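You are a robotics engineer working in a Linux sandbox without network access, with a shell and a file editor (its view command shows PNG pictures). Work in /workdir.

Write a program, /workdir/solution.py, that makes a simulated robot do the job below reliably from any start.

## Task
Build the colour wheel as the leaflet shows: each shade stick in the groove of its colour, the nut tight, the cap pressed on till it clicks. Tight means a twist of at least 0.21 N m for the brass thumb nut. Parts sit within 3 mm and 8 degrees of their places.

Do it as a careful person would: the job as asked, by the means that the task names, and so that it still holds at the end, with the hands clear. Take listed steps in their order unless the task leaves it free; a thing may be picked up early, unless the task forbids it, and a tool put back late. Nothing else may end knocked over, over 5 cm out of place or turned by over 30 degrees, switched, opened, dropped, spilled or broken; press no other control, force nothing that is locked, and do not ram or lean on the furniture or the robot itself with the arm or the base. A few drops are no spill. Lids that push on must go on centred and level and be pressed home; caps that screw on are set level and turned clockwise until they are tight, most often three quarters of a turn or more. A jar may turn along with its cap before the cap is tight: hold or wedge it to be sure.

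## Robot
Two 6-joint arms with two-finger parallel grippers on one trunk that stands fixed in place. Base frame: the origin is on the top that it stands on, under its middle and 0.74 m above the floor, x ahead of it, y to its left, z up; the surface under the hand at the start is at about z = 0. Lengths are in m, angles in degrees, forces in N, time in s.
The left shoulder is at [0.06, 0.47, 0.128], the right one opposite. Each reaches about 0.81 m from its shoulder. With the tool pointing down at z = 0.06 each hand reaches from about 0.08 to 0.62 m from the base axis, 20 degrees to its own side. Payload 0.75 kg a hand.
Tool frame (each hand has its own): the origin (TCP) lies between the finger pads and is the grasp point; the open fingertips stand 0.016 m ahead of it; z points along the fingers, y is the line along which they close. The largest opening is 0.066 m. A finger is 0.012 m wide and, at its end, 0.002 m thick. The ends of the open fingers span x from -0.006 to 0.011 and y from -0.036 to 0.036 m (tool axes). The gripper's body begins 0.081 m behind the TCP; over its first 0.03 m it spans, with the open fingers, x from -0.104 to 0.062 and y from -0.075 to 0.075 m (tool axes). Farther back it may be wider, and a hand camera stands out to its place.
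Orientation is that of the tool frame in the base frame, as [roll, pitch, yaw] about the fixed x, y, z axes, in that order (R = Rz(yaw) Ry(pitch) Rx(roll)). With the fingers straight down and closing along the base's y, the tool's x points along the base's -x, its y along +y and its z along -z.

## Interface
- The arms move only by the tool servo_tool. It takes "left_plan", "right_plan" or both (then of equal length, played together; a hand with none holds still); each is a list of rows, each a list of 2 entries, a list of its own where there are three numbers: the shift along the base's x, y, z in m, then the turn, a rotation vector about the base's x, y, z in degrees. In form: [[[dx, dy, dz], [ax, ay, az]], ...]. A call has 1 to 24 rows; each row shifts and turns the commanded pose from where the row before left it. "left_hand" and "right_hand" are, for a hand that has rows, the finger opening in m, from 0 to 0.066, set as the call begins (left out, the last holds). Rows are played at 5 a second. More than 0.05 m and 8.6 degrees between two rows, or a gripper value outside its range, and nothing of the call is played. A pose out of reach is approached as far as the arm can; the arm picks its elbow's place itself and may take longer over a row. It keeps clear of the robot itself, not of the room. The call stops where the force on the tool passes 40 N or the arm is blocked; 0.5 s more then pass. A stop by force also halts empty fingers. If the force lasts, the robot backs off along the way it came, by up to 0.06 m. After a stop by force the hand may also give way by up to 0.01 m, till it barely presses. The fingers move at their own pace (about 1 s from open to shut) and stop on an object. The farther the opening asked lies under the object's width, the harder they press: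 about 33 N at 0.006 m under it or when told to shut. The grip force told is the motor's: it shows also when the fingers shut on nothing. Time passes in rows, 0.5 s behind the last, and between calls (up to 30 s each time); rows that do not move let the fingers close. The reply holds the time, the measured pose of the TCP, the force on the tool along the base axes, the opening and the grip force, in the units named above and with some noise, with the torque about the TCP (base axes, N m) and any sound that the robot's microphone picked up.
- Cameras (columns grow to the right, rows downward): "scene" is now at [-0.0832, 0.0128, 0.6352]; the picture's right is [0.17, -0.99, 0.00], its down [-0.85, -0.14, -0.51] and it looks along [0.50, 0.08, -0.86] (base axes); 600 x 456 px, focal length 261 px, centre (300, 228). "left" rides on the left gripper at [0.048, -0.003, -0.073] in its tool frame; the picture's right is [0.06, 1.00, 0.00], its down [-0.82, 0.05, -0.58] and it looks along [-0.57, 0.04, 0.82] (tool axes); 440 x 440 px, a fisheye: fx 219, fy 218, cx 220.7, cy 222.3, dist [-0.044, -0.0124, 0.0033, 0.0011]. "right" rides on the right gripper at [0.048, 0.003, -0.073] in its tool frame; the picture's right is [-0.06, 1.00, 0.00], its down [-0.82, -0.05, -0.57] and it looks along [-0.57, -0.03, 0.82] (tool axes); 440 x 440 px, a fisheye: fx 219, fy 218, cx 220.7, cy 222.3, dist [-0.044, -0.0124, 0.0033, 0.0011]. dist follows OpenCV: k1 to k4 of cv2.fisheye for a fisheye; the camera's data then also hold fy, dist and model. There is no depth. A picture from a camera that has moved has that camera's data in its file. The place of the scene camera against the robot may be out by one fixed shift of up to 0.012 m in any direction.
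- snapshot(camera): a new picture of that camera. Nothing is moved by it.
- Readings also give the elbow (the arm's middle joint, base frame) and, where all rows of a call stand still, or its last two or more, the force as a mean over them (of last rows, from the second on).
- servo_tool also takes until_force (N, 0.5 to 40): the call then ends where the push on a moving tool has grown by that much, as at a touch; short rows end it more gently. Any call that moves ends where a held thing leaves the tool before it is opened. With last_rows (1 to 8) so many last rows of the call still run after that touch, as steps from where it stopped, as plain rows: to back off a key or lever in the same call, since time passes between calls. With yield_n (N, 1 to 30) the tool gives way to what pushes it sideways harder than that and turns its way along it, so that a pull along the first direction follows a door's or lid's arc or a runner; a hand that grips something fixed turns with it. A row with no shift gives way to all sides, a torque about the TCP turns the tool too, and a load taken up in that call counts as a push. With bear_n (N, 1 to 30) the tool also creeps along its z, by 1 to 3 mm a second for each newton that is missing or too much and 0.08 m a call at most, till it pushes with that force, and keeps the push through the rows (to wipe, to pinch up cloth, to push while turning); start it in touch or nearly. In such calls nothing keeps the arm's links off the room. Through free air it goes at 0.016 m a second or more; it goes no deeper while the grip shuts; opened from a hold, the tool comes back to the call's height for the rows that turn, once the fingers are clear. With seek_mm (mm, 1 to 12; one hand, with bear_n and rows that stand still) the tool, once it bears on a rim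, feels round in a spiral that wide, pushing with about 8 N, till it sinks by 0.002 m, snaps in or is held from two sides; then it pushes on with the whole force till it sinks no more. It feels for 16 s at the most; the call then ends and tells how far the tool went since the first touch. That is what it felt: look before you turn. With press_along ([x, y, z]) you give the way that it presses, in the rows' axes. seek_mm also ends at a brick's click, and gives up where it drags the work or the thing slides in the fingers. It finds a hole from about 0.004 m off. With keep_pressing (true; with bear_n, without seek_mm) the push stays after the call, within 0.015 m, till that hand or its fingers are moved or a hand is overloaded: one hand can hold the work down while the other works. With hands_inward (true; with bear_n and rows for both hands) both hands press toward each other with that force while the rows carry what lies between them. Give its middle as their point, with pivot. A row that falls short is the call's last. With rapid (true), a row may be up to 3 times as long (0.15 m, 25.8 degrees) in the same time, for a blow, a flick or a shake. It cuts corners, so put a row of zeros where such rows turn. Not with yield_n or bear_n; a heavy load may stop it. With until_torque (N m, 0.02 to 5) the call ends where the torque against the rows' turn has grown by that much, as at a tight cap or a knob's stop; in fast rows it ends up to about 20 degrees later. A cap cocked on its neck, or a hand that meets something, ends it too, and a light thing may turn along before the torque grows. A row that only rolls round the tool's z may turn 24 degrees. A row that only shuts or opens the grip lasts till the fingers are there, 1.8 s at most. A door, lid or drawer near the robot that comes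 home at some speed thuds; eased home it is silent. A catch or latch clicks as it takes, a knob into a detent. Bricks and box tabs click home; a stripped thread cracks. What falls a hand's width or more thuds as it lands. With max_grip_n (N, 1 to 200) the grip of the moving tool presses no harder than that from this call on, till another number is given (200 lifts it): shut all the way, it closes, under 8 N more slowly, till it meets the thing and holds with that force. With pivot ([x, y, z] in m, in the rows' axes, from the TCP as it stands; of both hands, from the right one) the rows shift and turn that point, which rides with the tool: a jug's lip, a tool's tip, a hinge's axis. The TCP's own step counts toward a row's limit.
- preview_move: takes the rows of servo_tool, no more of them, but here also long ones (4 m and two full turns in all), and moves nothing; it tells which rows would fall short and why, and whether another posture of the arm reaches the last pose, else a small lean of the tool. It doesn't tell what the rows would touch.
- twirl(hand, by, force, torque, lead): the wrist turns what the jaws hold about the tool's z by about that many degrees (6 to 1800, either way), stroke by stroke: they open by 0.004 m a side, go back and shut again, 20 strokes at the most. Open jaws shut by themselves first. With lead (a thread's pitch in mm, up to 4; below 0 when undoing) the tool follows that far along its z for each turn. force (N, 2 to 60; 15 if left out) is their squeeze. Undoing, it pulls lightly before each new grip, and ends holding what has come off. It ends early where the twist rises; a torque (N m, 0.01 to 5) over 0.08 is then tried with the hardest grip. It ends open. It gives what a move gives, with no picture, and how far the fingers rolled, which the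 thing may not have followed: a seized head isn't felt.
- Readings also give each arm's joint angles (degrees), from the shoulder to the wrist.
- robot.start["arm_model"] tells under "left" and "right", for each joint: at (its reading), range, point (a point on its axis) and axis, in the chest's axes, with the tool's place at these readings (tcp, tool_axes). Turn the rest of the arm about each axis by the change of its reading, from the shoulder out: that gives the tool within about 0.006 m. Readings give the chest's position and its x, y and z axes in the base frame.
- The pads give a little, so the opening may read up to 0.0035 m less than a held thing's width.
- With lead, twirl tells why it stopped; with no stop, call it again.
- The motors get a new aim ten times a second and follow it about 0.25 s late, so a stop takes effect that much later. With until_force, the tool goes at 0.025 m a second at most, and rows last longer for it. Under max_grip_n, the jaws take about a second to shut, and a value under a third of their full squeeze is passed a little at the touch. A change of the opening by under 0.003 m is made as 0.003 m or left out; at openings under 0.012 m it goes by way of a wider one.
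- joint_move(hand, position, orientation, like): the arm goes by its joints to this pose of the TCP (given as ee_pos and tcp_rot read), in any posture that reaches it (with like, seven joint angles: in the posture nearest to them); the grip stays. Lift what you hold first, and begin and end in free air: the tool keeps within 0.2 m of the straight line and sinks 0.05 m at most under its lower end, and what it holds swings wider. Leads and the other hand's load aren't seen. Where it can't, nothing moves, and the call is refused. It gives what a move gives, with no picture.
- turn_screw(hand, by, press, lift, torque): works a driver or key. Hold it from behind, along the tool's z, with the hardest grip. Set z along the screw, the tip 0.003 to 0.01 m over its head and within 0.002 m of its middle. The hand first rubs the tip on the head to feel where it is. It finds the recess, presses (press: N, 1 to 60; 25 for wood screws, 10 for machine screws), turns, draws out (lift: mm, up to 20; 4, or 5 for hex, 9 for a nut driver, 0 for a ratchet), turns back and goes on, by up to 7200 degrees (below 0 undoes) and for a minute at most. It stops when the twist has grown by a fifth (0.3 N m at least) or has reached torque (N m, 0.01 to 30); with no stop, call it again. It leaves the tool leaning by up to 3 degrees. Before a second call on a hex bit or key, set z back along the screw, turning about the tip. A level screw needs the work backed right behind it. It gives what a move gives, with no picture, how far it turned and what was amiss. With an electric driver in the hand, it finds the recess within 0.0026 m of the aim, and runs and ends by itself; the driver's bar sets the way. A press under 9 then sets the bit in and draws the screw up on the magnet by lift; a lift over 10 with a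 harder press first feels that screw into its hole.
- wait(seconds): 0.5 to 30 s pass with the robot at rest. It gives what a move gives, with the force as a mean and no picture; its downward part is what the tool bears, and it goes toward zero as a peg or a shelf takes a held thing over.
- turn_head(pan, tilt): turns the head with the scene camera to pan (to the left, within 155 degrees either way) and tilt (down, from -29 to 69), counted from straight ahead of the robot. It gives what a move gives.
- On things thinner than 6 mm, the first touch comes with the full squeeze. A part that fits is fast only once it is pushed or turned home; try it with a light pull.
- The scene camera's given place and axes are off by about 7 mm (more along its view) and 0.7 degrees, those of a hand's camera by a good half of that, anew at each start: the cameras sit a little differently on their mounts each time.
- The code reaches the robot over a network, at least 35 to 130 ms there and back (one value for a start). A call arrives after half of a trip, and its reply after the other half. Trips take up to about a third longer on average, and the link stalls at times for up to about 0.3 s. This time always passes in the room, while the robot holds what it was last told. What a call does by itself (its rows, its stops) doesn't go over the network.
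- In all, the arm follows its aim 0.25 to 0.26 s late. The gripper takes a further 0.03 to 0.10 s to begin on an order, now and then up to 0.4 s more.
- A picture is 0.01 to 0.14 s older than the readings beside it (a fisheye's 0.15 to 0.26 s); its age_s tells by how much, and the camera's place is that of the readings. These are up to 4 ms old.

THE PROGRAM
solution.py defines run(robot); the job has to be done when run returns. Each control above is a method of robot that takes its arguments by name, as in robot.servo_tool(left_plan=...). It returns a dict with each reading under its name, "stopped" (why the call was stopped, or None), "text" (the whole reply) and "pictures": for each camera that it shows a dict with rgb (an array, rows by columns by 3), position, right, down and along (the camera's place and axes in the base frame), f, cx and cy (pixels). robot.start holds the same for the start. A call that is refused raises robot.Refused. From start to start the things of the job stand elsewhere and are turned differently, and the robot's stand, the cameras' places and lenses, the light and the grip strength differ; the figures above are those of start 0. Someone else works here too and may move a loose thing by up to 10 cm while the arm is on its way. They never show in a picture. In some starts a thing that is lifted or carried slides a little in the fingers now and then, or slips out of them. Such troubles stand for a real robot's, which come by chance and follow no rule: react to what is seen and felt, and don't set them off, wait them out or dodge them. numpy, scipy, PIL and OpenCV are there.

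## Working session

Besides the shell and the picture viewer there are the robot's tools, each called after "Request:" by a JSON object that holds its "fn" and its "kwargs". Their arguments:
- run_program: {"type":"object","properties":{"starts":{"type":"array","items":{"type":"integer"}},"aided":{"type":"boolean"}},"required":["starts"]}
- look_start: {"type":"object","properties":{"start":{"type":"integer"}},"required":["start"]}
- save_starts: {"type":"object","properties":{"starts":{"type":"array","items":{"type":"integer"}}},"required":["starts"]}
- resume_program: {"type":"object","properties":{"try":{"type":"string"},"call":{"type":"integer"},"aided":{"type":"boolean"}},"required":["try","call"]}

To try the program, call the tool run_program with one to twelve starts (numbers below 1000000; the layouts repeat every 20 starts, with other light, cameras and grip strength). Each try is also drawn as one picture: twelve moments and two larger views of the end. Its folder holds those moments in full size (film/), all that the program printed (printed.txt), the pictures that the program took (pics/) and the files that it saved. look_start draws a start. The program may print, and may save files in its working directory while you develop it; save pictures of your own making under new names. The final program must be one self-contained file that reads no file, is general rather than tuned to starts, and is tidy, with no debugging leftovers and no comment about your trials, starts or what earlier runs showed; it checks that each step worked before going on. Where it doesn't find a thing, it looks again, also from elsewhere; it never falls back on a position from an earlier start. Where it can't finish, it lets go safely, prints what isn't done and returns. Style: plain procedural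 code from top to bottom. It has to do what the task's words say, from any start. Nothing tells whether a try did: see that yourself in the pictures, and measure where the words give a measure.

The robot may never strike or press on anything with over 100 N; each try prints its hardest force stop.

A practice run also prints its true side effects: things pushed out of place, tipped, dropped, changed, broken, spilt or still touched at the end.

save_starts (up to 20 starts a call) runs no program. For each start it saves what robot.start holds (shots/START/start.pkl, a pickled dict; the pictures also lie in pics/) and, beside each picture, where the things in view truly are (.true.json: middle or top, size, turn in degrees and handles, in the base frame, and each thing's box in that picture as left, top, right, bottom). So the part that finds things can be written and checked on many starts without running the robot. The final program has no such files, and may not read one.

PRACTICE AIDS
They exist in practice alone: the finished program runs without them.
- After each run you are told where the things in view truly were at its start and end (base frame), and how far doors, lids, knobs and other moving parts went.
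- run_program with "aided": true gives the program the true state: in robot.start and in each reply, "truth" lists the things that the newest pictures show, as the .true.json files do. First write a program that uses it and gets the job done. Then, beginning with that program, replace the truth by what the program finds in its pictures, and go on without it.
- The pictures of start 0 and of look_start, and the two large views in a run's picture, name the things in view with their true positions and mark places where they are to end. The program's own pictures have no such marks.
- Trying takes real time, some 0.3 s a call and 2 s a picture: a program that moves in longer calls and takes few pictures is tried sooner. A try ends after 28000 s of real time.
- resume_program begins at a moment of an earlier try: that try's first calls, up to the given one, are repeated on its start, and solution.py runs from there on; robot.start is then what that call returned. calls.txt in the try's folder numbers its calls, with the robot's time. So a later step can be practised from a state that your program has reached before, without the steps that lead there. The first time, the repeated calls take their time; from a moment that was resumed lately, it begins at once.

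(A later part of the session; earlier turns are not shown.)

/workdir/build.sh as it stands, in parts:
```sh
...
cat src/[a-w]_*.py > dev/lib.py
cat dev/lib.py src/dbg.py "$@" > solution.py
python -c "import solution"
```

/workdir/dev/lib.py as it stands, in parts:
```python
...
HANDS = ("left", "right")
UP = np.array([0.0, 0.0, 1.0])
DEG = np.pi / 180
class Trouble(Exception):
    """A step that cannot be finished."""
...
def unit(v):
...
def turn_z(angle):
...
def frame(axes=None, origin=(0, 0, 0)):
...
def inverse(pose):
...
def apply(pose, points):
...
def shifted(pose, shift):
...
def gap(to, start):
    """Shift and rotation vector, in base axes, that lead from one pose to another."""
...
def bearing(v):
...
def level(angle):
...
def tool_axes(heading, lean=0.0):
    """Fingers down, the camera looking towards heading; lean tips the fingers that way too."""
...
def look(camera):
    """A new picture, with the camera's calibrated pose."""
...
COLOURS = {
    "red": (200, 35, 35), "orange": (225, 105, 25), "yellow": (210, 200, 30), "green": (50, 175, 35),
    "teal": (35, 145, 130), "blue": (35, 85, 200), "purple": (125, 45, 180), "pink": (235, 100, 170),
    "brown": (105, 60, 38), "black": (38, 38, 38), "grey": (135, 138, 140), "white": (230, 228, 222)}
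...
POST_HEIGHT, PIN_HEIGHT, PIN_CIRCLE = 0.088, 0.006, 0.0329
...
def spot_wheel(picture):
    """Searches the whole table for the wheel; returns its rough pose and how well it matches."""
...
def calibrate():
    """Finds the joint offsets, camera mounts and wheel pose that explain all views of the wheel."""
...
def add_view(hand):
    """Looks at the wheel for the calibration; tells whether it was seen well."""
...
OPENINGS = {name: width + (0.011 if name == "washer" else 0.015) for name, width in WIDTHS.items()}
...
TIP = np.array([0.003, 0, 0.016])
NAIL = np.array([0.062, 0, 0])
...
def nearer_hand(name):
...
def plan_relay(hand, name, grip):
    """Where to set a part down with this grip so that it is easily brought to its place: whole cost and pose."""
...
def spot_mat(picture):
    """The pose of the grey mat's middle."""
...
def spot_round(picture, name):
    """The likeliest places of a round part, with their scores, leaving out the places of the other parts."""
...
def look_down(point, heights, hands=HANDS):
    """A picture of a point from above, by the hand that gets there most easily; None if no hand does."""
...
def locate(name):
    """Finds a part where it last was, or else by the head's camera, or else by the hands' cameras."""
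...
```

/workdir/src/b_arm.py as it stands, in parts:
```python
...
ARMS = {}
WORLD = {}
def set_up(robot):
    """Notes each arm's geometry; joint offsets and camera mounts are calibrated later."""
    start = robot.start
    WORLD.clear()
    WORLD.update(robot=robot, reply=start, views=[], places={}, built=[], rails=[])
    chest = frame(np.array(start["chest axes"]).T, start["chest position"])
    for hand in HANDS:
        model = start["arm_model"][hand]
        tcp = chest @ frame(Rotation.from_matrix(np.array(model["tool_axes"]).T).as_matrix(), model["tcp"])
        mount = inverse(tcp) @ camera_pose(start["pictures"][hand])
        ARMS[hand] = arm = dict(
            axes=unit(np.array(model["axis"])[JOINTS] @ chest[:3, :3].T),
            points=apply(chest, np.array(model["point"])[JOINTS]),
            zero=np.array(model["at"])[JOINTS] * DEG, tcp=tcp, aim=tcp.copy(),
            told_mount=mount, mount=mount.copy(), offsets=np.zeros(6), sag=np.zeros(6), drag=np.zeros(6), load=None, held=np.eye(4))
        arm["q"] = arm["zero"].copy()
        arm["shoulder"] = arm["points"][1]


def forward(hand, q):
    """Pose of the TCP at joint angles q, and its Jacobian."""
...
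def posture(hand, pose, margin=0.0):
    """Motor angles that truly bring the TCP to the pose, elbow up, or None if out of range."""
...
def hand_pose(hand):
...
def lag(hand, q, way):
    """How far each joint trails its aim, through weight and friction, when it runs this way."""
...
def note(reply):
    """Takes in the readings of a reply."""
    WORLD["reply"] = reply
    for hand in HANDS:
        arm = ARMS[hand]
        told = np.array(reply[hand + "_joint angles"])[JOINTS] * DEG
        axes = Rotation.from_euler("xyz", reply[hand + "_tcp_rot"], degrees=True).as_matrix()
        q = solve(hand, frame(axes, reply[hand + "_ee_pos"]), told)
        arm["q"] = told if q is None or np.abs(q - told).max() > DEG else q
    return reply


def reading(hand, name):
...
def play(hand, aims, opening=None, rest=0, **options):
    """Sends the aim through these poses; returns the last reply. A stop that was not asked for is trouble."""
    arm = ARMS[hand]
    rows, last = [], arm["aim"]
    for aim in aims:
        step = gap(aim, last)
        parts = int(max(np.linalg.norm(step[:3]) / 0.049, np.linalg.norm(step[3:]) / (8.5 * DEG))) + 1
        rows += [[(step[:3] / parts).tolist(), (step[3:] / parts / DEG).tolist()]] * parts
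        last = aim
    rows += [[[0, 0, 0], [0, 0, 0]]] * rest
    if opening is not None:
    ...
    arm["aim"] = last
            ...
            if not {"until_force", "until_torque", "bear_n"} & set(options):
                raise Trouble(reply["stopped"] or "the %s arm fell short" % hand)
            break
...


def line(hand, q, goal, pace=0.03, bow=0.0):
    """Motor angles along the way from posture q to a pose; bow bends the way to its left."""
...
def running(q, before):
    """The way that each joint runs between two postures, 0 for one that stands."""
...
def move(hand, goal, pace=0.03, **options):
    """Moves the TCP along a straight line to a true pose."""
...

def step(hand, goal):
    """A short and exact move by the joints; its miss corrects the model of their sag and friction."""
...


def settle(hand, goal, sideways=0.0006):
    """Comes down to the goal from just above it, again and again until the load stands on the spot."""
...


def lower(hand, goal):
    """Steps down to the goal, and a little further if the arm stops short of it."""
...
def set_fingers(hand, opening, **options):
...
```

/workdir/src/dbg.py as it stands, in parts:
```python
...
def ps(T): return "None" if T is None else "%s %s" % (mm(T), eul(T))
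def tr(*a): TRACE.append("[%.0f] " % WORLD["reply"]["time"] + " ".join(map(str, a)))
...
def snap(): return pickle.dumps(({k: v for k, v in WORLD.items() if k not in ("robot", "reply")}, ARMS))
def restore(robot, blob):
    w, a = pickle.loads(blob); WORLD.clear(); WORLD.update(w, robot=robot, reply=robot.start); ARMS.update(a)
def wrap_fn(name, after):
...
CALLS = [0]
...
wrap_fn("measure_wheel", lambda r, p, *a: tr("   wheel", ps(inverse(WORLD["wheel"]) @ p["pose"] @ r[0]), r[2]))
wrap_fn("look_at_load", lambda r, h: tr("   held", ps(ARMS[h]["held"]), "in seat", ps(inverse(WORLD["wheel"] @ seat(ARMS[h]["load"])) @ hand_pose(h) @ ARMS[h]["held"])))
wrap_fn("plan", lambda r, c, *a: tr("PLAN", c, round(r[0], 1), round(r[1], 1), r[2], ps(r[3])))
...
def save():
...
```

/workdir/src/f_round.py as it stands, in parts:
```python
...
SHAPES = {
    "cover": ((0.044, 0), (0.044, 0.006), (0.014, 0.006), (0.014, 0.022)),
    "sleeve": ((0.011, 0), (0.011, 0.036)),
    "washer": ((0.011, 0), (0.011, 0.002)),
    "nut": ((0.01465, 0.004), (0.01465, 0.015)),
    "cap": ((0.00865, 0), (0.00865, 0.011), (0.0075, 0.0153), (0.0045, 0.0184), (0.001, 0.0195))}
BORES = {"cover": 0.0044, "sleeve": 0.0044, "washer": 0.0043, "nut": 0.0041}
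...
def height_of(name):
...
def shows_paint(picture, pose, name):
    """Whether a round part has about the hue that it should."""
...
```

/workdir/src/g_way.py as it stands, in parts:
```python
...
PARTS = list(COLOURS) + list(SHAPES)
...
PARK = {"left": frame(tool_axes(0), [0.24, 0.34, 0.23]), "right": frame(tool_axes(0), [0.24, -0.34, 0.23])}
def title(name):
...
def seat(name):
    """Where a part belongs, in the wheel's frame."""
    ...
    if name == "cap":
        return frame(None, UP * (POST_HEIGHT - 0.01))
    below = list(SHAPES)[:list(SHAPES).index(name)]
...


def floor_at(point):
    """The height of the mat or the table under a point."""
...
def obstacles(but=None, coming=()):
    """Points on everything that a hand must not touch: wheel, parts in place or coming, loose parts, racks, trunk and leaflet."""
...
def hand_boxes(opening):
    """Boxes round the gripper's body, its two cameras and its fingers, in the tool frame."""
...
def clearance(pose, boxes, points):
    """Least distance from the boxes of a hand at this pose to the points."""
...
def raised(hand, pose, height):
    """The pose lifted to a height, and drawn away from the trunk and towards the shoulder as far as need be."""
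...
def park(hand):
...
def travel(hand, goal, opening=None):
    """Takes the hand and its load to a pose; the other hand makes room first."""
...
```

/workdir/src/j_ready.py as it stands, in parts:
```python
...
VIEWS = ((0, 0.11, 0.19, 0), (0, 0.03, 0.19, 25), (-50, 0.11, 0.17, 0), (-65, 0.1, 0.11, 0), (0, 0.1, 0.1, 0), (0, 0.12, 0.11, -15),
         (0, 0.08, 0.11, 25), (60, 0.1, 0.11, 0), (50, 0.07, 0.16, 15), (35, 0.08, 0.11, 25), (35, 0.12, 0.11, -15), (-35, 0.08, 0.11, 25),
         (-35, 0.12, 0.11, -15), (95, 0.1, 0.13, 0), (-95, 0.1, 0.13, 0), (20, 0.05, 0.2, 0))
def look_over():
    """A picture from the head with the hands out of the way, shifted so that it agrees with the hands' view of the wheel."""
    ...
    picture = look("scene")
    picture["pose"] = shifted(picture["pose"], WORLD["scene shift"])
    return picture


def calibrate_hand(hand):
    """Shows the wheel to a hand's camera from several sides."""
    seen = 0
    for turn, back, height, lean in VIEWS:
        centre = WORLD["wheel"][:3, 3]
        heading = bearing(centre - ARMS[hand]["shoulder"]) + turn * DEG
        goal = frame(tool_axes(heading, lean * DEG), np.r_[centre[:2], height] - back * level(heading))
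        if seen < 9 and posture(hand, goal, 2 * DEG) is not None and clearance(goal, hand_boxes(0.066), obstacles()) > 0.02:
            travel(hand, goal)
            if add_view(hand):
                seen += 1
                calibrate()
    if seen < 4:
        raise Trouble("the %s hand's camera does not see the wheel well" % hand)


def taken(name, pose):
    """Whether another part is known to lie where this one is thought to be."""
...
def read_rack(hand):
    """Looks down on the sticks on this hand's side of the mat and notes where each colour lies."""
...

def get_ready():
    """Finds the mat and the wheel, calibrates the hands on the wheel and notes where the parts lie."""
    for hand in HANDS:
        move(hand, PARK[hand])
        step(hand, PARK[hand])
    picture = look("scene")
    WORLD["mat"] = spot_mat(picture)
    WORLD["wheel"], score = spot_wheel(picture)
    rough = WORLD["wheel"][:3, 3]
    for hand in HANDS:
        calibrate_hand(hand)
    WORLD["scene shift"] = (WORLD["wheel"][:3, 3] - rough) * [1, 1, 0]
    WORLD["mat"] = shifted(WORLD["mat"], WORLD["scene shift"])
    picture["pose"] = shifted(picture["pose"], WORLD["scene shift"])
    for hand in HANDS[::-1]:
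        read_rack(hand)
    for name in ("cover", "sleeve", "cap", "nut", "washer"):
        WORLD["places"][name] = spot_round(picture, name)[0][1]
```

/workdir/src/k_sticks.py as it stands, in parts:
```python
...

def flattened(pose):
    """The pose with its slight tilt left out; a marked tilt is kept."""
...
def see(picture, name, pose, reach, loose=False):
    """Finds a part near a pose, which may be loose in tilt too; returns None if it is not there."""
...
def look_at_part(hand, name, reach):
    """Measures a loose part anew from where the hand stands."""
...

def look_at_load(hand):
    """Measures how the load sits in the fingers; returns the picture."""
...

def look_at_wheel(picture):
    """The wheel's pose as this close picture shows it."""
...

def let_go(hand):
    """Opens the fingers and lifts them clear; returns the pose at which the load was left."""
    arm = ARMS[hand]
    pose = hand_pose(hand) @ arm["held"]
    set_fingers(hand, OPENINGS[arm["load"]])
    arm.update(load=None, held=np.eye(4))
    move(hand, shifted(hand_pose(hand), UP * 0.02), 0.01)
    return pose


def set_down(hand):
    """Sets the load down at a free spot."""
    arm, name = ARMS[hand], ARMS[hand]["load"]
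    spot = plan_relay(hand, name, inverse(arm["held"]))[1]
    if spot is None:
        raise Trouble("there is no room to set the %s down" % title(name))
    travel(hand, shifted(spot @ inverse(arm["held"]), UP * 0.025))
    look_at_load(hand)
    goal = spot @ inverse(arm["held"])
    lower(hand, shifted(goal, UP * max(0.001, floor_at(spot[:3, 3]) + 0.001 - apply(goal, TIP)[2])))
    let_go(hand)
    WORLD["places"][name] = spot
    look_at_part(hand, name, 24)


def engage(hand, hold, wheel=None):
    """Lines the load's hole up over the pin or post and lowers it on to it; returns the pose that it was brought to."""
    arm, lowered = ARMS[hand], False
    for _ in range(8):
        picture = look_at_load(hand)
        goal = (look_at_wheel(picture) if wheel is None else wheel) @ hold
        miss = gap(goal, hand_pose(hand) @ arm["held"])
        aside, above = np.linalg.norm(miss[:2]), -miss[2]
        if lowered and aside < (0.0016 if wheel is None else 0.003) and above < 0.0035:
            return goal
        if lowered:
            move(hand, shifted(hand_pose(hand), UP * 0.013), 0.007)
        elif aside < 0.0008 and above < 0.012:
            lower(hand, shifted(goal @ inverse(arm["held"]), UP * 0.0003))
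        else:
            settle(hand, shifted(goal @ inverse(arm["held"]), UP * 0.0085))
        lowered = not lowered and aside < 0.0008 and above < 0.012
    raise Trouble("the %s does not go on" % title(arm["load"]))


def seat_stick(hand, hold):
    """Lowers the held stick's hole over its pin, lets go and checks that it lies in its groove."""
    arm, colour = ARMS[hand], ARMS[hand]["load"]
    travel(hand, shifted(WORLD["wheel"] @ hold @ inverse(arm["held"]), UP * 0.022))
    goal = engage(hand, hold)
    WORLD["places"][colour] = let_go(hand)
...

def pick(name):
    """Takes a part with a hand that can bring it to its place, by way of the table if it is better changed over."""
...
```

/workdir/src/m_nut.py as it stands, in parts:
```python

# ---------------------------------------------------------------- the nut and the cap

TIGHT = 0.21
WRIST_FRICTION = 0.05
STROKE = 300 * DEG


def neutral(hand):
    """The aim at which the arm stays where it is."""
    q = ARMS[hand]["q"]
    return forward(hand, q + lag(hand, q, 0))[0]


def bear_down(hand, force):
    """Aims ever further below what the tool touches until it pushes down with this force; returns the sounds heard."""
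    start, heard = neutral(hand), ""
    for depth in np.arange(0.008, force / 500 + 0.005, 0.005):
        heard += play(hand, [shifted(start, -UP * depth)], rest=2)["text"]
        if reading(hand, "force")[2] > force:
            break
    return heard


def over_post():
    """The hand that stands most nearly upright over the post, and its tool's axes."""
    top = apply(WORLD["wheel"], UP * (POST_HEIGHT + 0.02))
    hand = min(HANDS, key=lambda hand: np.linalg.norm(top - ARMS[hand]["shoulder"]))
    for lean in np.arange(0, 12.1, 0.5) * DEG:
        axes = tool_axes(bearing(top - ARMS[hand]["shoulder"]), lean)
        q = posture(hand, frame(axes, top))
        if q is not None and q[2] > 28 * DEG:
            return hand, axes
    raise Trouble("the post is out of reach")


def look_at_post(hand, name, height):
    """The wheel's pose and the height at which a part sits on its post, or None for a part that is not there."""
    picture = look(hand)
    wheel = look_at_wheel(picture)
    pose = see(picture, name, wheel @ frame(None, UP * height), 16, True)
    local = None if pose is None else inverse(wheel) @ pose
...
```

View /tmp/o.png

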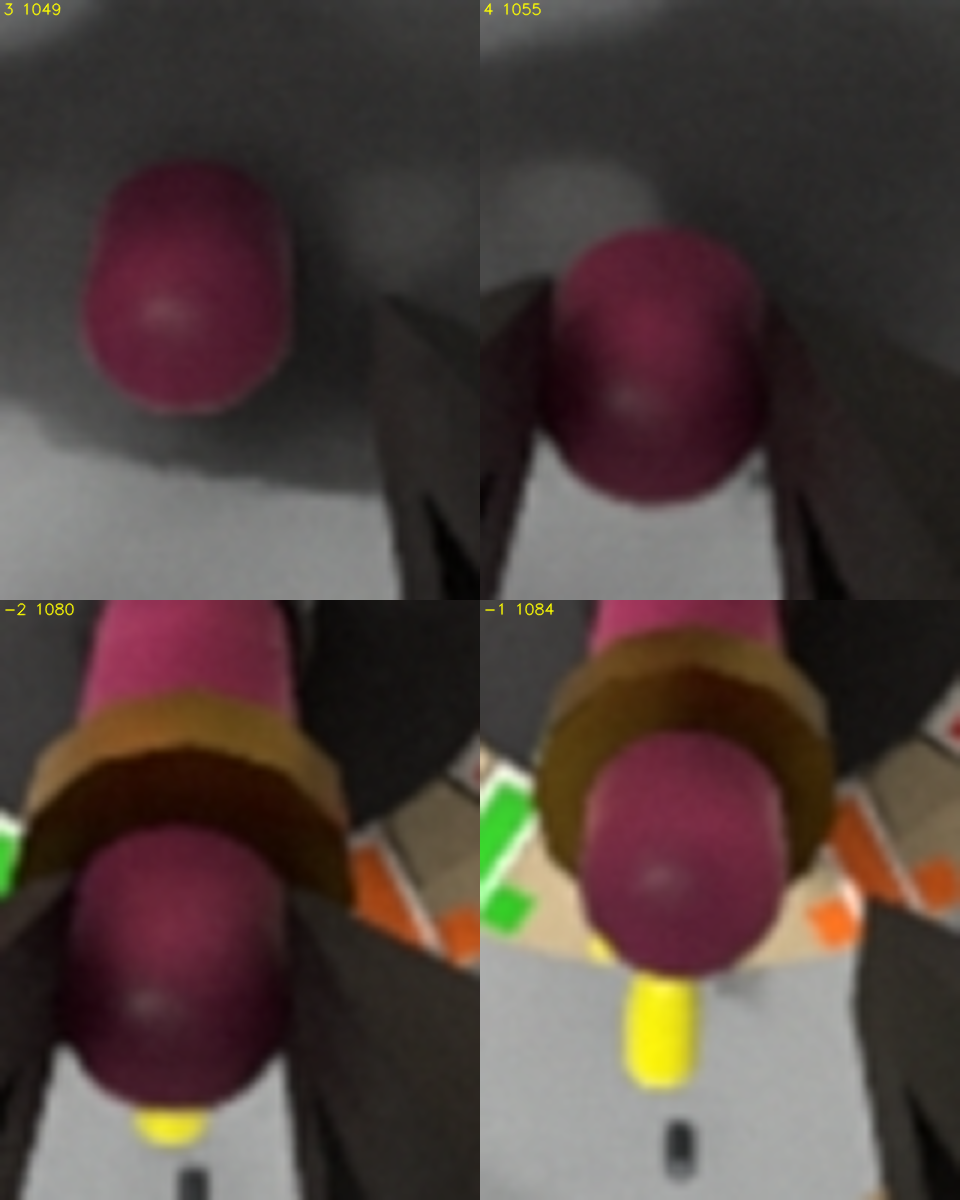

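```bash
cd /workdir; grep "calib cost" runs/02[01]*/trace.txt | awk -F: '{a[$1]=$2} END{for(k in a) print k,a[k]}'; python - <<'EOF'
def sub(p,a,b):
    s=open(p).read(); assert a in s,(p,a); open(p,'w').write(s.replace(a,b))
def cut(p,a,b,new):
    s=open(p).read(); i=s.index(a); j=s.index(b,i) if b else len(s); open(p,'w').write(s[:i]+new+s[j:])
sub('src/f_round.py','((0.00865, 0), (0.00865, 0.011), (0.0075, 0.0153), (0.0045, 0.0184), (0.001, 0.0195))','((0.0089, 0), (0.0089, 0.0118), (0.0079, 0.0154), (0.005, 0.0182), (0.001, 0.0195))')
sub('src/g_way.py','POST_HEIGHT - 0.01))','POST_HEIGHT - 0.0085))')
cut('src/b_arm.py','def step(hand','def settle','''def aim_at(hand, q):
    """Gives the arm these joint angles as its aim, whatever it was told before."""
    arm, aim = ARMS[hand], forward(hand, q)[0]
    try:
        reply = note(WORLD["robot"].joint_move(hand=hand, position=aim[:3, 3].tolist(), like=(np.insert(q, 2, 0) / DEG).tolist(),
                                               orientation=Rotation.from_matrix(aim[:3, :3]).as_euler("xyz", degrees=True).tolist()))
    except WORLD["robot"].Refused:
        reply = play(hand, [aim], rest=1)
    arm["aim"] = forward(hand, arm["q"])[0] if reply["stopped"] else aim
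    if reply["stopped"]:
        raise Trouble(reply["stopped"].split(";")[0])


def relax(hand):
    """Lets the arm stand where it is without pushing or pulling."""
    aim_at(hand, ARMS[hand]["q"] + lag(hand, ARMS[hand]["q"], 0))


def step(hand, goal):
    """A short and exact move by the joints; its miss corrects the model of their sag and friction."""
    arm = ARMS[hand]
    q = line(hand, arm["q"], goal)[-1]
    way = running(q, arm["q"])
    aim_at(hand, q + lag(hand, q, way))
    note(WORLD["robot"].wait(seconds=0.5))
    if np.linalg.norm(gap(goal, hand_pose(hand))[:3]) < 0.005:
        miss = 0.12 * np.clip(q - arm["q"], -0.5 * DEG, 0.5 * DEG)
        arm.update(sag=arm["sag"] + miss * np.abs(way), drag=arm["drag"] + miss * way)


''')
sub('src/b_arm.py','''raise Trouble(reply["stopped"] or "the %s arm fell short" % hand)''','''raise Trouble((reply["stopped"] or "the %s arm fell short" % hand).split(";")[0])''')
sub('src/b_arm.py','''    WORLD["reply"] = reply
''','''    WORLD["reply"] = reply
    WORLD["heard"] += [line for line in reply["text"].split("\\n") if line.startswith("heard")]
''')
sub('src/b_arm.py','built=[], rails=[])','built=[], rails=[], heard=[], shift=np.zeros(3))')
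sub('src/j_ready.py','WORLD["scene shift"])\n    return','WORLD["shift"])\n    return')
cut('src/j_ready.py','def calibrate_hand','def taken','''def calibrate_hand(hand):
    """Shows the wheel to a hand's camera from several sides; tells whether it was seen often enough."""
    seen = 0
    for turn, back, height, lean in VIEWS:
        centre = WORLD["wheel"][:3, 3]
        heading = bearing(centre - ARMS[hand]["shoulder"]) + turn * DEG
        goal = frame(tool_axes(heading, lean * DEG), np.r_[centre[:2], height] - back * level(heading))
        if seen < 9 and posture(hand, goal, 2 * DEG) is not None and clearance(goal, hand_boxes(0.066), obstacles()) > 0.02:
            travel(hand, goal)
            if add_view(hand):
                seen += 1
                calibrate()
    return seen >= 4


''')
cut('src/j_ready.py','def get_ready',None,'''def get_ready():
    """Finds the mat and the wheel, calibrates the hands on the wheel and notes where the parts lie."""
    for hand in HANDS:
        move(hand, PARK[hand])
        step(hand, PARK[hand])
    picture = look("scene")
    for _ in range(3):
        rough = spot_wheel(picture)[0]
        WORLD.update(mat=spot_mat(picture), wheel=rough, views=[])
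        for arm in ARMS.values():
            arm.update(offsets=np.zeros(6), mount=arm["told_mount"])
        seen = all(calibrate_hand(hand) for hand in HANDS)
        picture = look_over()
        if seen and np.linalg.norm(gap(spot_wheel(picture)[0], rough) * np.repeat([1, 0.05], 3)) < 0.012:
            break
    else:
        raise Trouble("the wheel is not seen well")
    WORLD["shift"] = (WORLD["wheel"] - rough)[:3, 3] * [1, 1, 0]
    WORLD["mat"] = shifted(WORLD["mat"], WORLD["shift"])
    picture["pose"] = shifted(picture["pose"], WORLD["shift"])
    for hand in HANDS[::-1]:
        read_rack(hand)
    for name in ("cover", "sleeve", "cap", "nut", "washer"):
        WORLD["places"][name] = spot_round(picture, name)[0][1]
''')
p='src/k_sticks.py'
cut(p,'def set_down','def pick','''def set_down(hand):
    """Sets the load down at a free spot."""
    arm, name = ARMS[hand], ARMS[hand]["load"]
    spot = plan_relay(hand, name, inverse(arm["held"]))[1]
    if spot is None:
        raise Trouble("there is no room to set the %s down" % title(name))
    travel(hand, shifted(spot @ inverse(arm["held"]), UP * 0.025))
    look_at_load(hand, False)
    goal = spot @ inverse(arm["held"])
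    lower(hand, shifted(goal, UP * max(0.001, floor_at(spot[:3, 3]) + 0.001 - apply(goal, TIP)[2])))
    let_go(hand)
    look_at_part(hand, name, 24)


def engage(hand, hold, wheel=None):
    """Lines the load's hole up over the pin or post and lowers it on to it, a little aside if it does not go."""
    arm = ARMS[hand]

    def miss(aside):
        picture = look_at_load(hand)
        goal = shifted((look_at_wheel(picture) if wheel is None else wheel) @ hold, aside)
        error = gap(goal, hand_pose(hand) @ arm["held"])
        return goal @ inverse(arm["held"]), np.linalg.norm(error[:2]), -error[2]

    for offset in ((0, 0), (0, 0), (1, 0), (-1, 0), (0, 1), (0, -1)):
        aside = hand_pose(hand)[:3, :2] @ offset * [0.0013, 0.0013, 0]
        for attempt in range(5):
            goal, off, above = miss(aside)
            if off < 0.0008 + 0.0001 * attempt and above < 0.012:
                break
            settle(hand, shifted(goal, UP * 0.0085))
        lower(hand, shifted(goal, UP * 0.0003))
        _, off, above = miss(np.zeros(3))
        if off < (0.0016 if wheel is None else 0.003) and above < 0.0035:
            return
        move(hand, shifted(hand_pose(hand), UP * 0.013), 0.007)
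    raise Trouble("the %s does not go on" % title(arm["load"]))


def misplacement(picture, name):
    """How far a part lies off its place on the wheel: sideways, upwards, in tilt and in turn; infinite if it is not seen there."""
    place = look_at_wheel(picture) @ seat(name)
    pose = see(picture, name, shifted(place, UP * LOOSE.get(name, 0) / 2), 12 + 1000 * LOOSE.get(name, 0), True)
    if pose is None or (name in SHAPES and not shows_paint(picture, pose, name)):
        return np.full(4, np.inf)
    miss = gap(inverse(place) @ pose, np.eye(4))
    return np.array([np.linalg.norm(miss[:2]), miss[2], np.linalg.norm(miss[3:5]), abs(miss[5]) * (name in COLOURS)])


def in_place(picture, name):
    """Whether a close picture shows a part in its groove or on the post, if not yet turned or pressed home."""
    limits = (0.0018, 0.002, 6 * DEG, 5 * DEG) if name in COLOURS else (0.003, 0.003 + LOOSE.get(name, 0), 8 * DEG, 1)
    return np.all(misplacement(picture, name) < limits)


def leave(hand):
    """Lets go of the load and checks that it is in its place."""
    name = ARMS[hand]["load"]
    let_go(hand)
    if not in_place(look(hand), name):
        raise Trouble("the %s is not seen in its place" % title(name))


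def seat_stick(hand, hold):
    """Lowers the held stick's hole over its pin and leaves it in its groove."""
    travel(hand, shifted(WORLD["wheel"] @ hold @ inverse(ARMS[hand]["held"]), UP * 0.022))
    engage(hand, hold)
    leave(hand)


def put_on_post(hand, hold):
    """Brings the held part's bore over the tip of the post and leads it down, but for the cap, to the parts below."""
    arm, name = ARMS[hand], ARMS[hand]["load"]
    above = shifted(WORLD["wheel"] @ hold @ inverse(arm["held"]), UP * 0.02)
    travel(hand, raised(hand, shifted(above, np.cross(above[:3, 1], UP) * 0.06 * (name == "cover")), 0))
    wheel = look_at_wheel(look_at_load(hand))
    if name == "cover":
        travel(hand, shifted(wheel @ hold @ inverse(arm["held"]), UP * 0.02))
    engage(hand, hold, wheel)
    if name != "cap":
        end = seat(name)[2, 3] + LOOSE.get(name, 0) + (0.0045 if name == "washer" else 0.002)
        for height in np.linspace(hold[2, 3], end, int((hold[2, 3] - end) / 0.02) + 2)[1:]:
            step(hand, wheel @ frame(hold[:3, :3], UP * height) @ inverse(arm["held"]))
        leave(hand)


''')
cut(p,'def look_at_load','def look_at_wheel','''def look_at_load(hand, strict=True):
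    """Measures how the load sits in the fingers; returns the picture."""
    arm, picture = ARMS[hand], look(hand)
    pose = see(picture, arm["load"], hand_pose(hand) @ arm["held"], 24, True)
    if reading(hand, "gripper_width") < 0.006 or (pose is None and strict):
        raise Trouble("the %s is not in the fingers as it should be" % title(arm["load"]))
    if pose is not None:
        arm["held"] = inverse(hand_pose(hand)) @ pose
    return picture


''')
cut(p,'def let_go','def set_down','''def let_go(hand):
    """Opens the fingers and lifts them clear, and notes where the load was left."""
    arm, name = ARMS[hand], ARMS[hand]["load"]
    WORLD["places"][name] = hand_pose(hand) @ arm["held"]
    arm.update(load=None, held=np.eye(4))
    set_fingers(hand, OPENINGS[name])
    move(hand, raised(hand, hand_pose(hand), hand_pose(hand)[2, 3] + 0.02), 0.01)


''')
sub(p,'''def flattened(pose):''','''# How far above their places the nut and the cap rest before they are turned or pressed home.
LOOSE = {"nut": 0.009, "cap": 0.004}


def flattened(pose):''')
open('src/m_nut.py','w').write('''

# ---------------------------------------------------------------- the nut and the cap

TIGHT = 0.21
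WRIST_FRICTION = 0.05
STROKE = 300 * DEG


def clicked():
    return any("snap" in sound or "click" in sound for sound in WORLD["heard"])


def bear_down(hand, force):
    """Aims ever further below what the tool touches until it pushes down with this force or something clicks."""
    relax(hand)
    start, WORLD["heard"] = ARMS[hand]["aim"], []
    for depth in np.arange(0.008, force / 500 + 0.005, 0.004):
        play(hand, [shifted(start, -UP * depth)], rest=2)
        if reading(hand, "force")[2] > force or clicked():
            break


def over_post(height):
    """The hand that stands most nearly upright with its TCP this high over the wheel, and its tool's axes."""
    top = apply(WORLD["wheel"], UP * height)
    hand = min(HANDS, key=lambda hand: np.linalg.norm(top - ARMS[hand]["shoulder"]))
    for lean in np.arange(0, 25, 0.5) * DEG:
        axes = tool_axes(bearing(top - ARMS[hand]["shoulder"]), lean)
        q = posture(hand, frame(axes, top))
        if q is not None and q[2] > 28 * DEG:
            return hand, axes
    raise Trouble("the post is out of reach")


def twist_home(hand):
    """Turns the seated nut on in small steps; returns the twist that it took, less the wrist's own friction."""
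    twists = [0, 0]
    bear_down(hand, 18)
    while len(twists) < 7 and min(twists[-2:]) < 1.3 * TIGHT:
        play(hand, [ARMS[hand]["aim"] @ frame(turn_z(3 * DEG))], rest=3)
        twists.append(-reading(hand, "wrist_torque") @ hand_pose(hand)[:3, 2] - WRIST_FRICTION)
    return np.mean(sorted(twists)[-2:])


def tighten_nut():
    """Screws the nut down stroke by stroke, bearing on it so that the stand cannot turn along."""
    hand, axes = over_post(POST_HEIGHT + 0.012)
    arm, axes, twists = ARMS[hand], axes @ turn_z(-STROKE / 2), []

    def grip(wheel, rise):
        return frame(axes, apply(wheel @ seat("nut"), UP * (rise + 0.0105)) - 0.0105 * axes[:, 2])

    above = grip(WORLD["wheel"], LOOSE["nut"])
    travel(hand, raised(hand, above, above[2, 3] + 0.02), OPENINGS["nut"])
    for _ in range(16):
        picture = look(hand)
        aside, rise = misplacement(picture, "nut")[:2]
        if aside > 0.003:
            raise Trouble("the nut is not on the post")
        if twists and rise < 0.0025 and max(twists) > TIGHT * (1.15 if len(twists) < 3 else 1):
            move(hand, raised(hand, above, above[2, 3] + 0.02), 0.01)
            print("The nut took a twist of %.2f N m." % max(twists))
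            return
        goal = grip(look_at_wheel(picture), rise)
        step(hand, goal)
        if np.linalg.norm(gap(goal, hand_pose(hand))[:2]) > 0.0015:
            settle(hand, goal, 0.001)
        relax(hand)
        set_fingers(hand, 0.0, max_grip_n=200)
        bear_down(hand, 15)
        start = arm["q"][5]
        if play(hand, [arm["aim"] @ frame(turn_z(STROKE * k / 3)) for k in (1, 2, 3)], until_torque=0.15)["stopped"]:
            twists.append(twist_home(hand))
        relax(hand)
        set_fingers(hand, OPENINGS["nut"])
        play(hand, [arm["aim"] @ frame(turn_z((arm["q"][5] - start) * k / 3)) for k in (1, 2, 3)], rest=2)
    raise Trouble("the nut does not get tight")


def press_cap(hand=None):
    """Presses the cap home with the hand that holds it, or else from above with shut fingers."""
    if hand:
        set_fingers(hand, 0.0, max_grip_n=200)
        bear_down(hand, 30)
        relax(hand)
        leave(hand)
    if hand is None or not clicked():
        top = seat("cap")[2, 3] + LOOSE["cap"] + height_of("cap")
        hand, axes = over_post(top + 0.03)
        travel(hand, frame(axes, apply(WORLD["wheel"], UP * (top + 0.012)) - axes @ TIP), OPENINGS["cap"])
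        goal = frame(axes, apply(look_at_wheel(look(hand)), UP * (top + 0.002)) - axes @ TIP)
        set_fingers(hand, 0.0)
        settle(hand, goal)
        bear_down(hand, 32)
        relax(hand)
        move(hand, shifted(goal, UP * 0.01), 0.01)
        set_fingers(hand, OPENINGS["cap"])
        if not (clicked() and in_place(look(hand), "cap")):
            raise Trouble("the cap does not click")
''')
open('src/n_main.py','w').write('''

# ---------------------------------------------------------------- the job

def free_hand(hand):
    """Rids a hand of its load without letting it fall, and lifts it clear."""
    arm = ARMS[hand]
    relax(hand)
    if arm["load"] and reading(hand, "gripper_width") < 0.006:
        arm.update(load=None, held=np.eye(4))
    if arm["load"]:
        foot = (inverse(WORLD["wheel"]) @ hand_pose(hand) @ arm["held"])[:3, 3]
        if arm["load"] in SHAPES and np.hypot(*foot[:2]) < 0.004 and foot[2] < POST_HEIGHT - 0.003:
            let_go(hand)
        else:
            set_down(hand)
    elif reading(hand, "grip_force") > 3:
        set_fingers(hand, min(reading(hand, "gripper_width") + 0.016, 0.066))
        move(hand, raised(hand, hand_pose(hand), hand_pose(hand)[2, 3] + 0.025), 0.01)


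def view_place(name):
    """A close picture of a part's place on the wheel, once the head has seen where the wheel stands."""
    rough, score = spot_wheel(look_over())
    if score > 0.5 and np.linalg.norm(gap(rough, WORLD["wheel"]) * np.repeat([1, 0.08], 3)) > 0.015:
        WORLD["wheel"] = rough
    centre = WORLD["wheel"][:3, 3]
    if name in COLOURS:
        return look_down(apply(WORLD["wheel"] @ seat(name), NAIL), (0.05, 0.08, 0.12))
    aside = unit((ARMS[nearer_hand(name)]["shoulder"] - centre) * [1, 1, 0])
    return look_down(centre + 0.07 * aside, (0.11, 0.14))


def build(name, doubted=False):
    """Brings a part to its place and makes it fast there; after any trouble it looks again and starts anew."""
    for attempt in range(8):
        try:
            hand = None
            if attempt or doubted:
                for each in HANDS:
                    free_hand(each)
            if not ((attempt or doubted) and in_place(view_place(name), name)):
                if attempt or name in SHAPES or name not in WORLD["places"]:
                    locate(name)
                hand, hold = pick(name)
                (seat_stick if name in COLOURS else put_on_post)(hand, hold)
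            WORLD["places"].pop(name, None)
            if name == "nut":
                WORLD["built"].append(name)
                tighten_nut()
            if name == "cap":
                press_cap(hand)
            WORLD["places"].pop(name, None)
            WORLD["built"] += [name] * (name not in WORLD["built"])
            return
        except Trouble as trouble:
            WORLD["built"] = [other for other in WORLD["built"] if other != name]
            print("Trouble with the %s: %s." % (title(name), trouble))
    raise Trouble("the %s could not be put in its place" % title(name))


def check_sticks():
    """Makes sure that all sticks still lie in their grooves before they are covered."""
    picture = look_down(WORLD["wheel"][:3, 3], (0.13, 0.16))
    for colour in COLOURS:
        if picture is None or not in_place(picture, colour):
            WORLD["built"].remove(colour)
            build(colour, True)


def run(robot):
    set_up(robot)
    try:
        get_ready()
        for colour in COLOURS:
            build(colour)
        check_sticks()
        for name in SHAPES:
            build(name)
    except Trouble as trouble:
        print("Stopped: %s. Not done: %s." % (trouble, ", ".join(title(name) for name in PARTS if name not in WORLD["built"])))
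    for hand in HANDS:
        try:
            free_hand(hand)
            park(hand)
        except Trouble as trouble:
            print("The %s hand is not clear: %s." % (hand, trouble))
''')
s=open('src/dbg.py').read()
s=s.replace('''WORLD.clear(); WORLD.update(w, robot=robot''','''WORLD.clear(); WORLD.update(heard=[], shift=w.get("scene shift")); WORLD.update(w, robot=robot''')
s=s.replace('wrap_fn("look_at_load", lambda r, h:','wrap_fn("look_at_load", lambda r, h, *a:')
s+='''
wrap_fn("misplacement", lambda r, p, n: tr("   misplaced", n, r * [1e3, 1e3, 1 / DEG, 1 / DEG]))
wrap_fn("bear_down", lambda r, h, f: tr("   bear", f, reading(h, "force"), "depth %.0f" % (1e3 * (forward(h, ARMS[h]["q"] + lag(h, ARMS[h]["q"], 0))[0] - ARMS[h]["aim"])[2, 3])))
wrap_fn("twist_home", lambda r, h: tr("   twist %.3f" % r))
wrap_fn("build", lambda r, n, *a: (tr("BUILT", n, "call", CALLS[0]), pickle.dump(snap(), open("mark_%s.pkl" % n, "wb"))))
wrap_fn("get_ready", lambda r: (tr("READY call", CALLS[0], ps(WORLD["wheel"]), len(WORLD["places"])), pickle.dump(snap(), open("mark_ready.pkl", "wb"))))
wrap_fn("inspect", lambda r, n, g: tr("  INSPECT", n, ps(g), r))
_print = print
def print(*a):
    if not (a and a[0] is (TRACE or [0])[-1]): tr("PRINT", *a)
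    _print("[%.0f]" % WORLD["reply"]["time"], *a)
_run = run
def run(robot):
    try: _run(robot)
    except Exception: traceback.print_exc()
    tr("END"); save()
'''
open('src/dbg.py','w').write(s)
EOF
./build.sh
```

```text
runs/020_start38/trace.txt [61]    calib cost 58.9 [250.6 -32.3  48.4] [ 0.  -0.2 21.8]
runs/020_start27/trace.txt [66]    calib cost 25.9 [188.6   3.9  48.9] [ -0.1   0.1 164.5]
runs/020_start23/trace.txt [63]    calib cost 34.4 [278.1 -22.9  47.8] [  0.1   0.1 175.8]
runs/021_start0/trace.txt [65]    calib cost 30.9 [316.5   2.9  46.7] [ 0.1  0.2 -1.9]
runs/020_start31/trace.txt [65]    calib cost 25.2 [182.1 -10.   46.6] [ -4.7   1.1 102. ]
```

Request:
{"fn": "run_program", "kwargs": {"starts": [41,46,50,53]}}

```text
start 41: the program ran to its end; ended at 645 s after 486 calls; force stops 0; side effects: none; picture: runs/031_start41/film.png
truly, at the start (base frame, m): wheel stand middle [0.365, -0.002, 0.071], turned -90.0 degrees; red shade stick middle [0.387, 0.25, 0.019], turned 90.0 degrees; orange shade stick middle [0.431, -0.229, 0.019], turned -90.0 degrees; yellow shade stick middle [0.255, 0.25, 0.019], turned 90.0 degrees; green shade stick middle [0.299, -0.229, 0.019], turned -90.0 degrees; teal shade stick middle [0.475, 0.25, 0.019], turned 90.0 degrees; blue shade stick middle [0.343, -0.229, 0.019], turned -90.0 degrees; purple shade stick middle [0.299, 0.25, 0.019], turned 90.0 degrees; pink shade stick middle [0.475, -0.229, 0.019], turned -90.0 degrees; brown shade stick middle [0.255, -0.229, 0.019], turned -90.0 degrees; black shade stick middle [0.431, 0.25, 0.019], turned 90.0 degrees; grey shade stick middle [0.387, -0.229, 0.019], turned -90.0 degrees; white shade stick middle [0.343, 0.25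, 0.019], turned 90.0 degrees; black wheel cover middle [0.435, 0.145, 0.019], turned -90.0 degrees; pink grip sleeve middle [0.494, -0.089, 0.026], turned -123.0 degrees; wide washer middle [0.365, -0.14, 0.017], turned -90.0 degrees
truly, at the end (base frame, m): wheel stand middle [0.365, -0.002, 0.071], turned -90.0 degrees; red shade stick middle [0.432, -0.002, 0.048], turned 0.0 degrees; orange shade stick middle [0.422, -0.035, 0.048], turned -30.0 degrees; yellow shade stick middle [0.399, -0.06, 0.048], turned -60.0 degrees; green shade stick middle [0.365, -0.068, 0.048], turned -90.0 degrees; teal shade stick middle [0.332, -0.06, 0.048], turned -118.0 degrees; blue shade stick middle [0.307, -0.036, 0.048], turned -150.0 degrees; purple shade stick middle [0.298, -0.002, 0.048], turned 180.0 degrees; pink shade stick middle [0.307, 0.031, 0.048], turned 150.0 degrees; brown shade stick middle [0.332, 0.055, 0.048], turned 120.0 degrees; black shade stick middle [0.365, 0.065, 0.048], turned 90.0 degrees; grey shade stick middle [0.398, 0.056, 0.048], turned 60.0 degrees; white shade stick middle [0.423, 0.032, 0.048], turned 30.0 degrees; black wheel cover middle [0.435, 0.145, 0.019], turned -90.0 degrees; pink grip sleeve middle [0.494, -0.089, 0.026], turned -123.0 degrees; wide washer middle [0.365, -0.14, 0.017], turned -90.0 degrees
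[548] Trouble with the red stick: the wheel is not where it was.
[561] Trouble with the red stick: the wheel is not where it was.
[574] Trouble with the red stick: the wheel is not where it was.
[587] Trouble with the red stick: the wheel is not where it was.
[600] Trouble with the red stick: the wheel is not where it was.
[612] Trouble with the red stick: the wheel is not where it was.
[625] Trouble with the red stick: the wheel is not where it was.
[637] Trouble with the red stick: the wheel is not where it was.
[637] Stopped: the red stick could not be put in its place. Not done: red stick, cover, sleeve, washer, nut, cap.

start 46: the program ran to its end; ended at 768 s after 550 calls; force stops 0; side effects: none; picture: runs/031_start46/film.png
truly, at the start (base frame, m): wheel stand middle [0.265, -0.052, 0.071], turned -90.0 degrees; red shade stick middle [0.287, 0.2, 0.019], turned 90.0 degrees; orange shade stick middle [0.331, -0.28, 0.019], turned -90.0 degrees; yellow shade stick middle [0.155, 0.2, 0.019], turned 90.0 degrees; green shade stick middle [0.199, -0.28, 0.019], turned -90.0 degrees; teal shade stick middle [0.375, 0.2, 0.019], turned 90.0 degrees; blue shade stick middle [0.243, -0.28, 0.019], turned -90.0 degrees; purple shade stick middle [0.199, 0.2, 0.019], turned 90.0 degrees; pink shade stick middle [0.375, -0.28, 0.019], turned -90.0 degrees; brown shade stick middle [0.155, -0.28, 0.019], turned -90.0 degrees; black shade stick middle [0.331, 0.2, 0.019], turned 90.0 degrees; grey shade stick middle [0.287, -0.28, 0.019], turned -90.0 degrees; white shade stick middle [0.243, 0.2, 0.019], turned 90.0 degrees; black wheel cover middle [0.335, 0.095, 0.019], turned -90.0 degrees; pink grip sleeve middle [0.421, -0.163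, 0.018], turned -38.0 degrees; wide washer middle [0.265, -0.19, 0.017], turned -90.0 degrees
truly, at the end (base frame, m): wheel stand middle [0.265, -0.052, 0.071], turned -90.0 degrees; red shade stick middle [0.331, -0.052, 0.048], turned 0.0 degrees; orange shade stick middle [0.323, -0.085, 0.048], turned -30.0 degrees; yellow shade stick middle [0.298, -0.11, 0.048], turned -60.0 degrees; green shade stick middle [0.265, -0.119, 0.048], turned -90.0 degrees; teal shade stick middle [0.232, -0.109, 0.048], turned -120.0 degrees; blue shade stick middle [0.207, -0.086, 0.048], turned -150.0 degrees; purple shade stick middle [0.199, -0.052, 0.048], turned -180.0 degrees; pink shade stick middle [0.207, -0.019, 0.048], turned 151.0 degrees; brown shade stick middle [0.231, 0.005, 0.048], turned 120.0 degrees; black shade stick middle [0.265, 0.015, 0.048], turned 90.0 degrees; grey shade stick middle [0.299, 0.005, 0.048], turned 60.0 degrees; white shade stick middle [0.322, -0.018, 0.048], turned 31.0 degrees; black wheel cover middle [0.264, -0.052, 0.06], turned -121.0 degrees; pink grip sleeve middle [0.421, -0.163, 0.018], turned -38.0 degrees; wide washer middle [0.265, -0.19, 0.017], turned -90.0 degrees
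[638] Trouble with the sleeve: the right hand finds no clear way.
[656] Trouble with the sleeve: the right hand finds no clear way.
[673] Trouble with the sleeve: the right hand finds no clear way.
[690] Trouble with the sleeve: the right hand finds no clear way.
[707] Trouble with the sleeve: the right hand finds no clear way.
[724] Trouble with the sleeve: the right hand finds no clear way.
[741] Trouble with the sleeve: the right hand finds no clear way.
[758] Trouble with the sleeve: the right hand finds no clear way.
[758] Stopped: the sleeve could not be put in its place. Not done: sleeve, washer, nut, cap.

start 50: the program ran to its end; ended at 956 s after 669 calls; force stops 0; side effects: none; picture: runs/031_start50/film.png
truly, at the start (base frame, m): wheel stand middle [0.267, -0.024, 0.071], turned 158.0 degrees; red shade stick middle [0.387, 0.2, 0.019], turned 90.0 degrees; orange shade stick middle [0.431, -0.279, 0.019], turned -90.0 degrees; yellow shade stick middle [0.255, 0.2, 0.019], turned 90.0 degrees; green shade stick middle [0.299, -0.279, 0.019], turned -90.0 degrees; teal shade stick middle [0.475, 0.2, 0.019], turned 90.0 degrees; blue shade stick middle [0.343, -0.279, 0.019], turned -90.0 degrees; purple shade stick middle [0.299, 0.2, 0.019], turned 90.0 degrees; pink shade stick middle [0.475, -0.279, 0.019], turned -90.0 degrees; brown shade stick middle [0.255, -0.279, 0.019], turned -90.0 degrees; black shade stick middle [0.431, 0.2, 0.019], turned 90.0 degrees; grey shade stick middle [0.387, -0.279, 0.019], turned -90.0 degrees; white shade stick middle [0.343, 0.2, 0.019], turned 90.0 degrees; black wheel cover middle [0.435, 0.095, 0.019], turned -90.0 degrees; pink grip sleeve middle [0.472, 0.024, 0.026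], turned 103.0 degrees; wide washer middle [0.365, -0.19, 0.017], turned -90.0 degrees
truly, at the end (base frame, m): wheel stand middle [0.267, -0.024, 0.071], turned 158.0 degrees; red shade stick middle [0.242, -0.086, 0.048], turned -112.0 degrees; orange shade stick middle [0.215, -0.065, 0.048], turned -142.0 degrees; yellow shade stick middle [0.201, -0.034, 0.048], turned -172.0 degrees; green shade stick middle [0.205, 0.0, 0.048], turned 158.0 degrees; teal shade stick middle [0.226, 0.029, 0.048], turned 128.0 degrees; blue shade stick middle [0.257, 0.042, 0.048], turned 98.0 degrees; purple shade stick middle [0.292, 0.038, 0.048], turned 68.0 degrees; pink shade stick middle [0.32, 0.017, 0.048], turned 38.0 degrees; brown shade stick middle [0.332, -0.015, 0.048], turned 8.0 degrees; black shade stick middle [0.329, -0.049, 0.048], turned -23.0 degrees; grey shade stick middle [0.308, -0.076, 0.048], turned -53.0 degrees; white shade stick middle [0.276, -0.09, 0.048], turned -82.0 degrees; black wheel cover middle [0.267, -0.023, 0.06], turned -112.0 degrees; pink grip sleeve middle [0.267, -0.024, 0.088], turned 83.0 degrees; wide washer middle [0.267, -0.024, 0.107], turned -22.0 degrees
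[794] Trouble with the nut: no hand can bring the nut to its place.
[813] Trouble with the nut: no hand can bring the nut to its place.
[831] Trouble with the nut: no hand can bring the nut to its place.
[847] Trouble with the nut: no hand can bring the nut to its place.
[879] Trouble with the nut: no hand can bring the nut to its place.
[897] Trouble with the nut: no hand can bring the nut to its place.
[912] Trouble with the nut: no hand can bring the nut to its place.
[946] Trouble with the nut: no hand can bring the nut to its place.
[946] Stopped: the nut could not be put in its place. Not done: nut, cap.

start 53: the program ran to its end; ended at 602 s after 440 calls; force stops 0; side effects: none; picture: runs/031_start53/film.png
truly, at the start (base frame, m): wheel stand middle [0.27, 0.002, 0.071], turned -91.0 degrees; red shade stick middle [0.295, 0.253, 0.019], turned 89.0 degrees; orange shade stick middle [0.333, -0.227, 0.019], turned -91.0 degrees; yellow shade stick middle [0.163, 0.255, 0.019], turned 89.0 degrees; green shade stick middle [0.201, -0.225, 0.019], turned -91.0 degrees; teal shade stick middle [0.383, 0.252, 0.019], turned 89.0 degrees; blue shade stick middle [0.245, -0.225, 0.019], turned -91.0 degrees; purple shade stick middle [0.207, 0.254, 0.019], turned 89.0 degrees; pink shade stick middle [0.377, -0.227, 0.019], turned -91.0 degrees; brown shade stick middle [0.157, -0.224, 0.019], turned -91.0 degrees; black shade stick middle [0.339, 0.252, 0.019], turned 89.0 degrees; grey shade stick middle [0.289, -0.226, 0.019], turned -91.0 degrees; white shade stick middle [0.251, 0.253, 0.019], turned 89.0 degrees; black wheel cover middle [0.342, 0.148, 0.019], turned -91.0 degrees; pink grip sleeve middle [0.338, -0.122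, 0.026], turned 47.0 degrees; wide washer middle [0.268, -0.136, 0.017], turned -91.0 degrees
truly, at the end (base frame, m): wheel stand middle [0.27, 0.002, 0.071], turned -91.0 degrees; red shade stick middle [0.336, 0.001, 0.048], turned 0.0 degrees; orange shade stick middle [0.327, -0.033, 0.048], turned -31.0 degrees; yellow shade stick middle [0.302, -0.056, 0.048], turned -60.0 degrees; green shade stick middle [0.269, -0.065, 0.048], turned -90.0 degrees; teal shade stick middle [0.236, -0.055, 0.048], turned -121.0 degrees; blue shade stick middle [0.212, -0.031, 0.048], turned -150.0 degrees; purple shade stick middle [0.203, 0.003, 0.048], turned 179.0 degrees; pink shade stick middle [0.213, 0.035, 0.048], turned 149.0 degrees; brown shade stick middle [0.237, 0.059, 0.048], turned 119.0 degrees; black shade stick middle [0.271, 0.068, 0.048], turned 89.0 degrees; grey shade stick middle [0.304, 0.059, 0.048], turned 59.0 degrees; white shade stick middle [0.327, 0.034, 0.048], turned 30.0 degrees; black wheel cover middle [0.342, 0.148, 0.019], turned -91.0 degrees; pink grip sleeve middle [0.338, -0.122, 0.026], turned 47.0 degrees; wide washer middle [0.268, -0.136, 0.017], turned -91.0 degrees
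[512] Trouble with the red stick: the wheel is not where it was.
[524] Trouble with the red stick: the wheel is not where it was.
[536] Trouble with the red stick: the wheel is not where it was.
[548] Trouble with the red stick: the wheel is not where it was.
[560] Trouble with the red stick: the wheel is not where it was.
[572] Trouble with the red stick: the wheel is not where it was.
[584] Trouble with the red stick: the wheel is not where it was.
[596] Trouble with the red stick: the wheel is not where it was.
[596] Stopped: the red stick could not be put in its place. Not done: red stick, cover, sleeve, washer, nut, cap.
```

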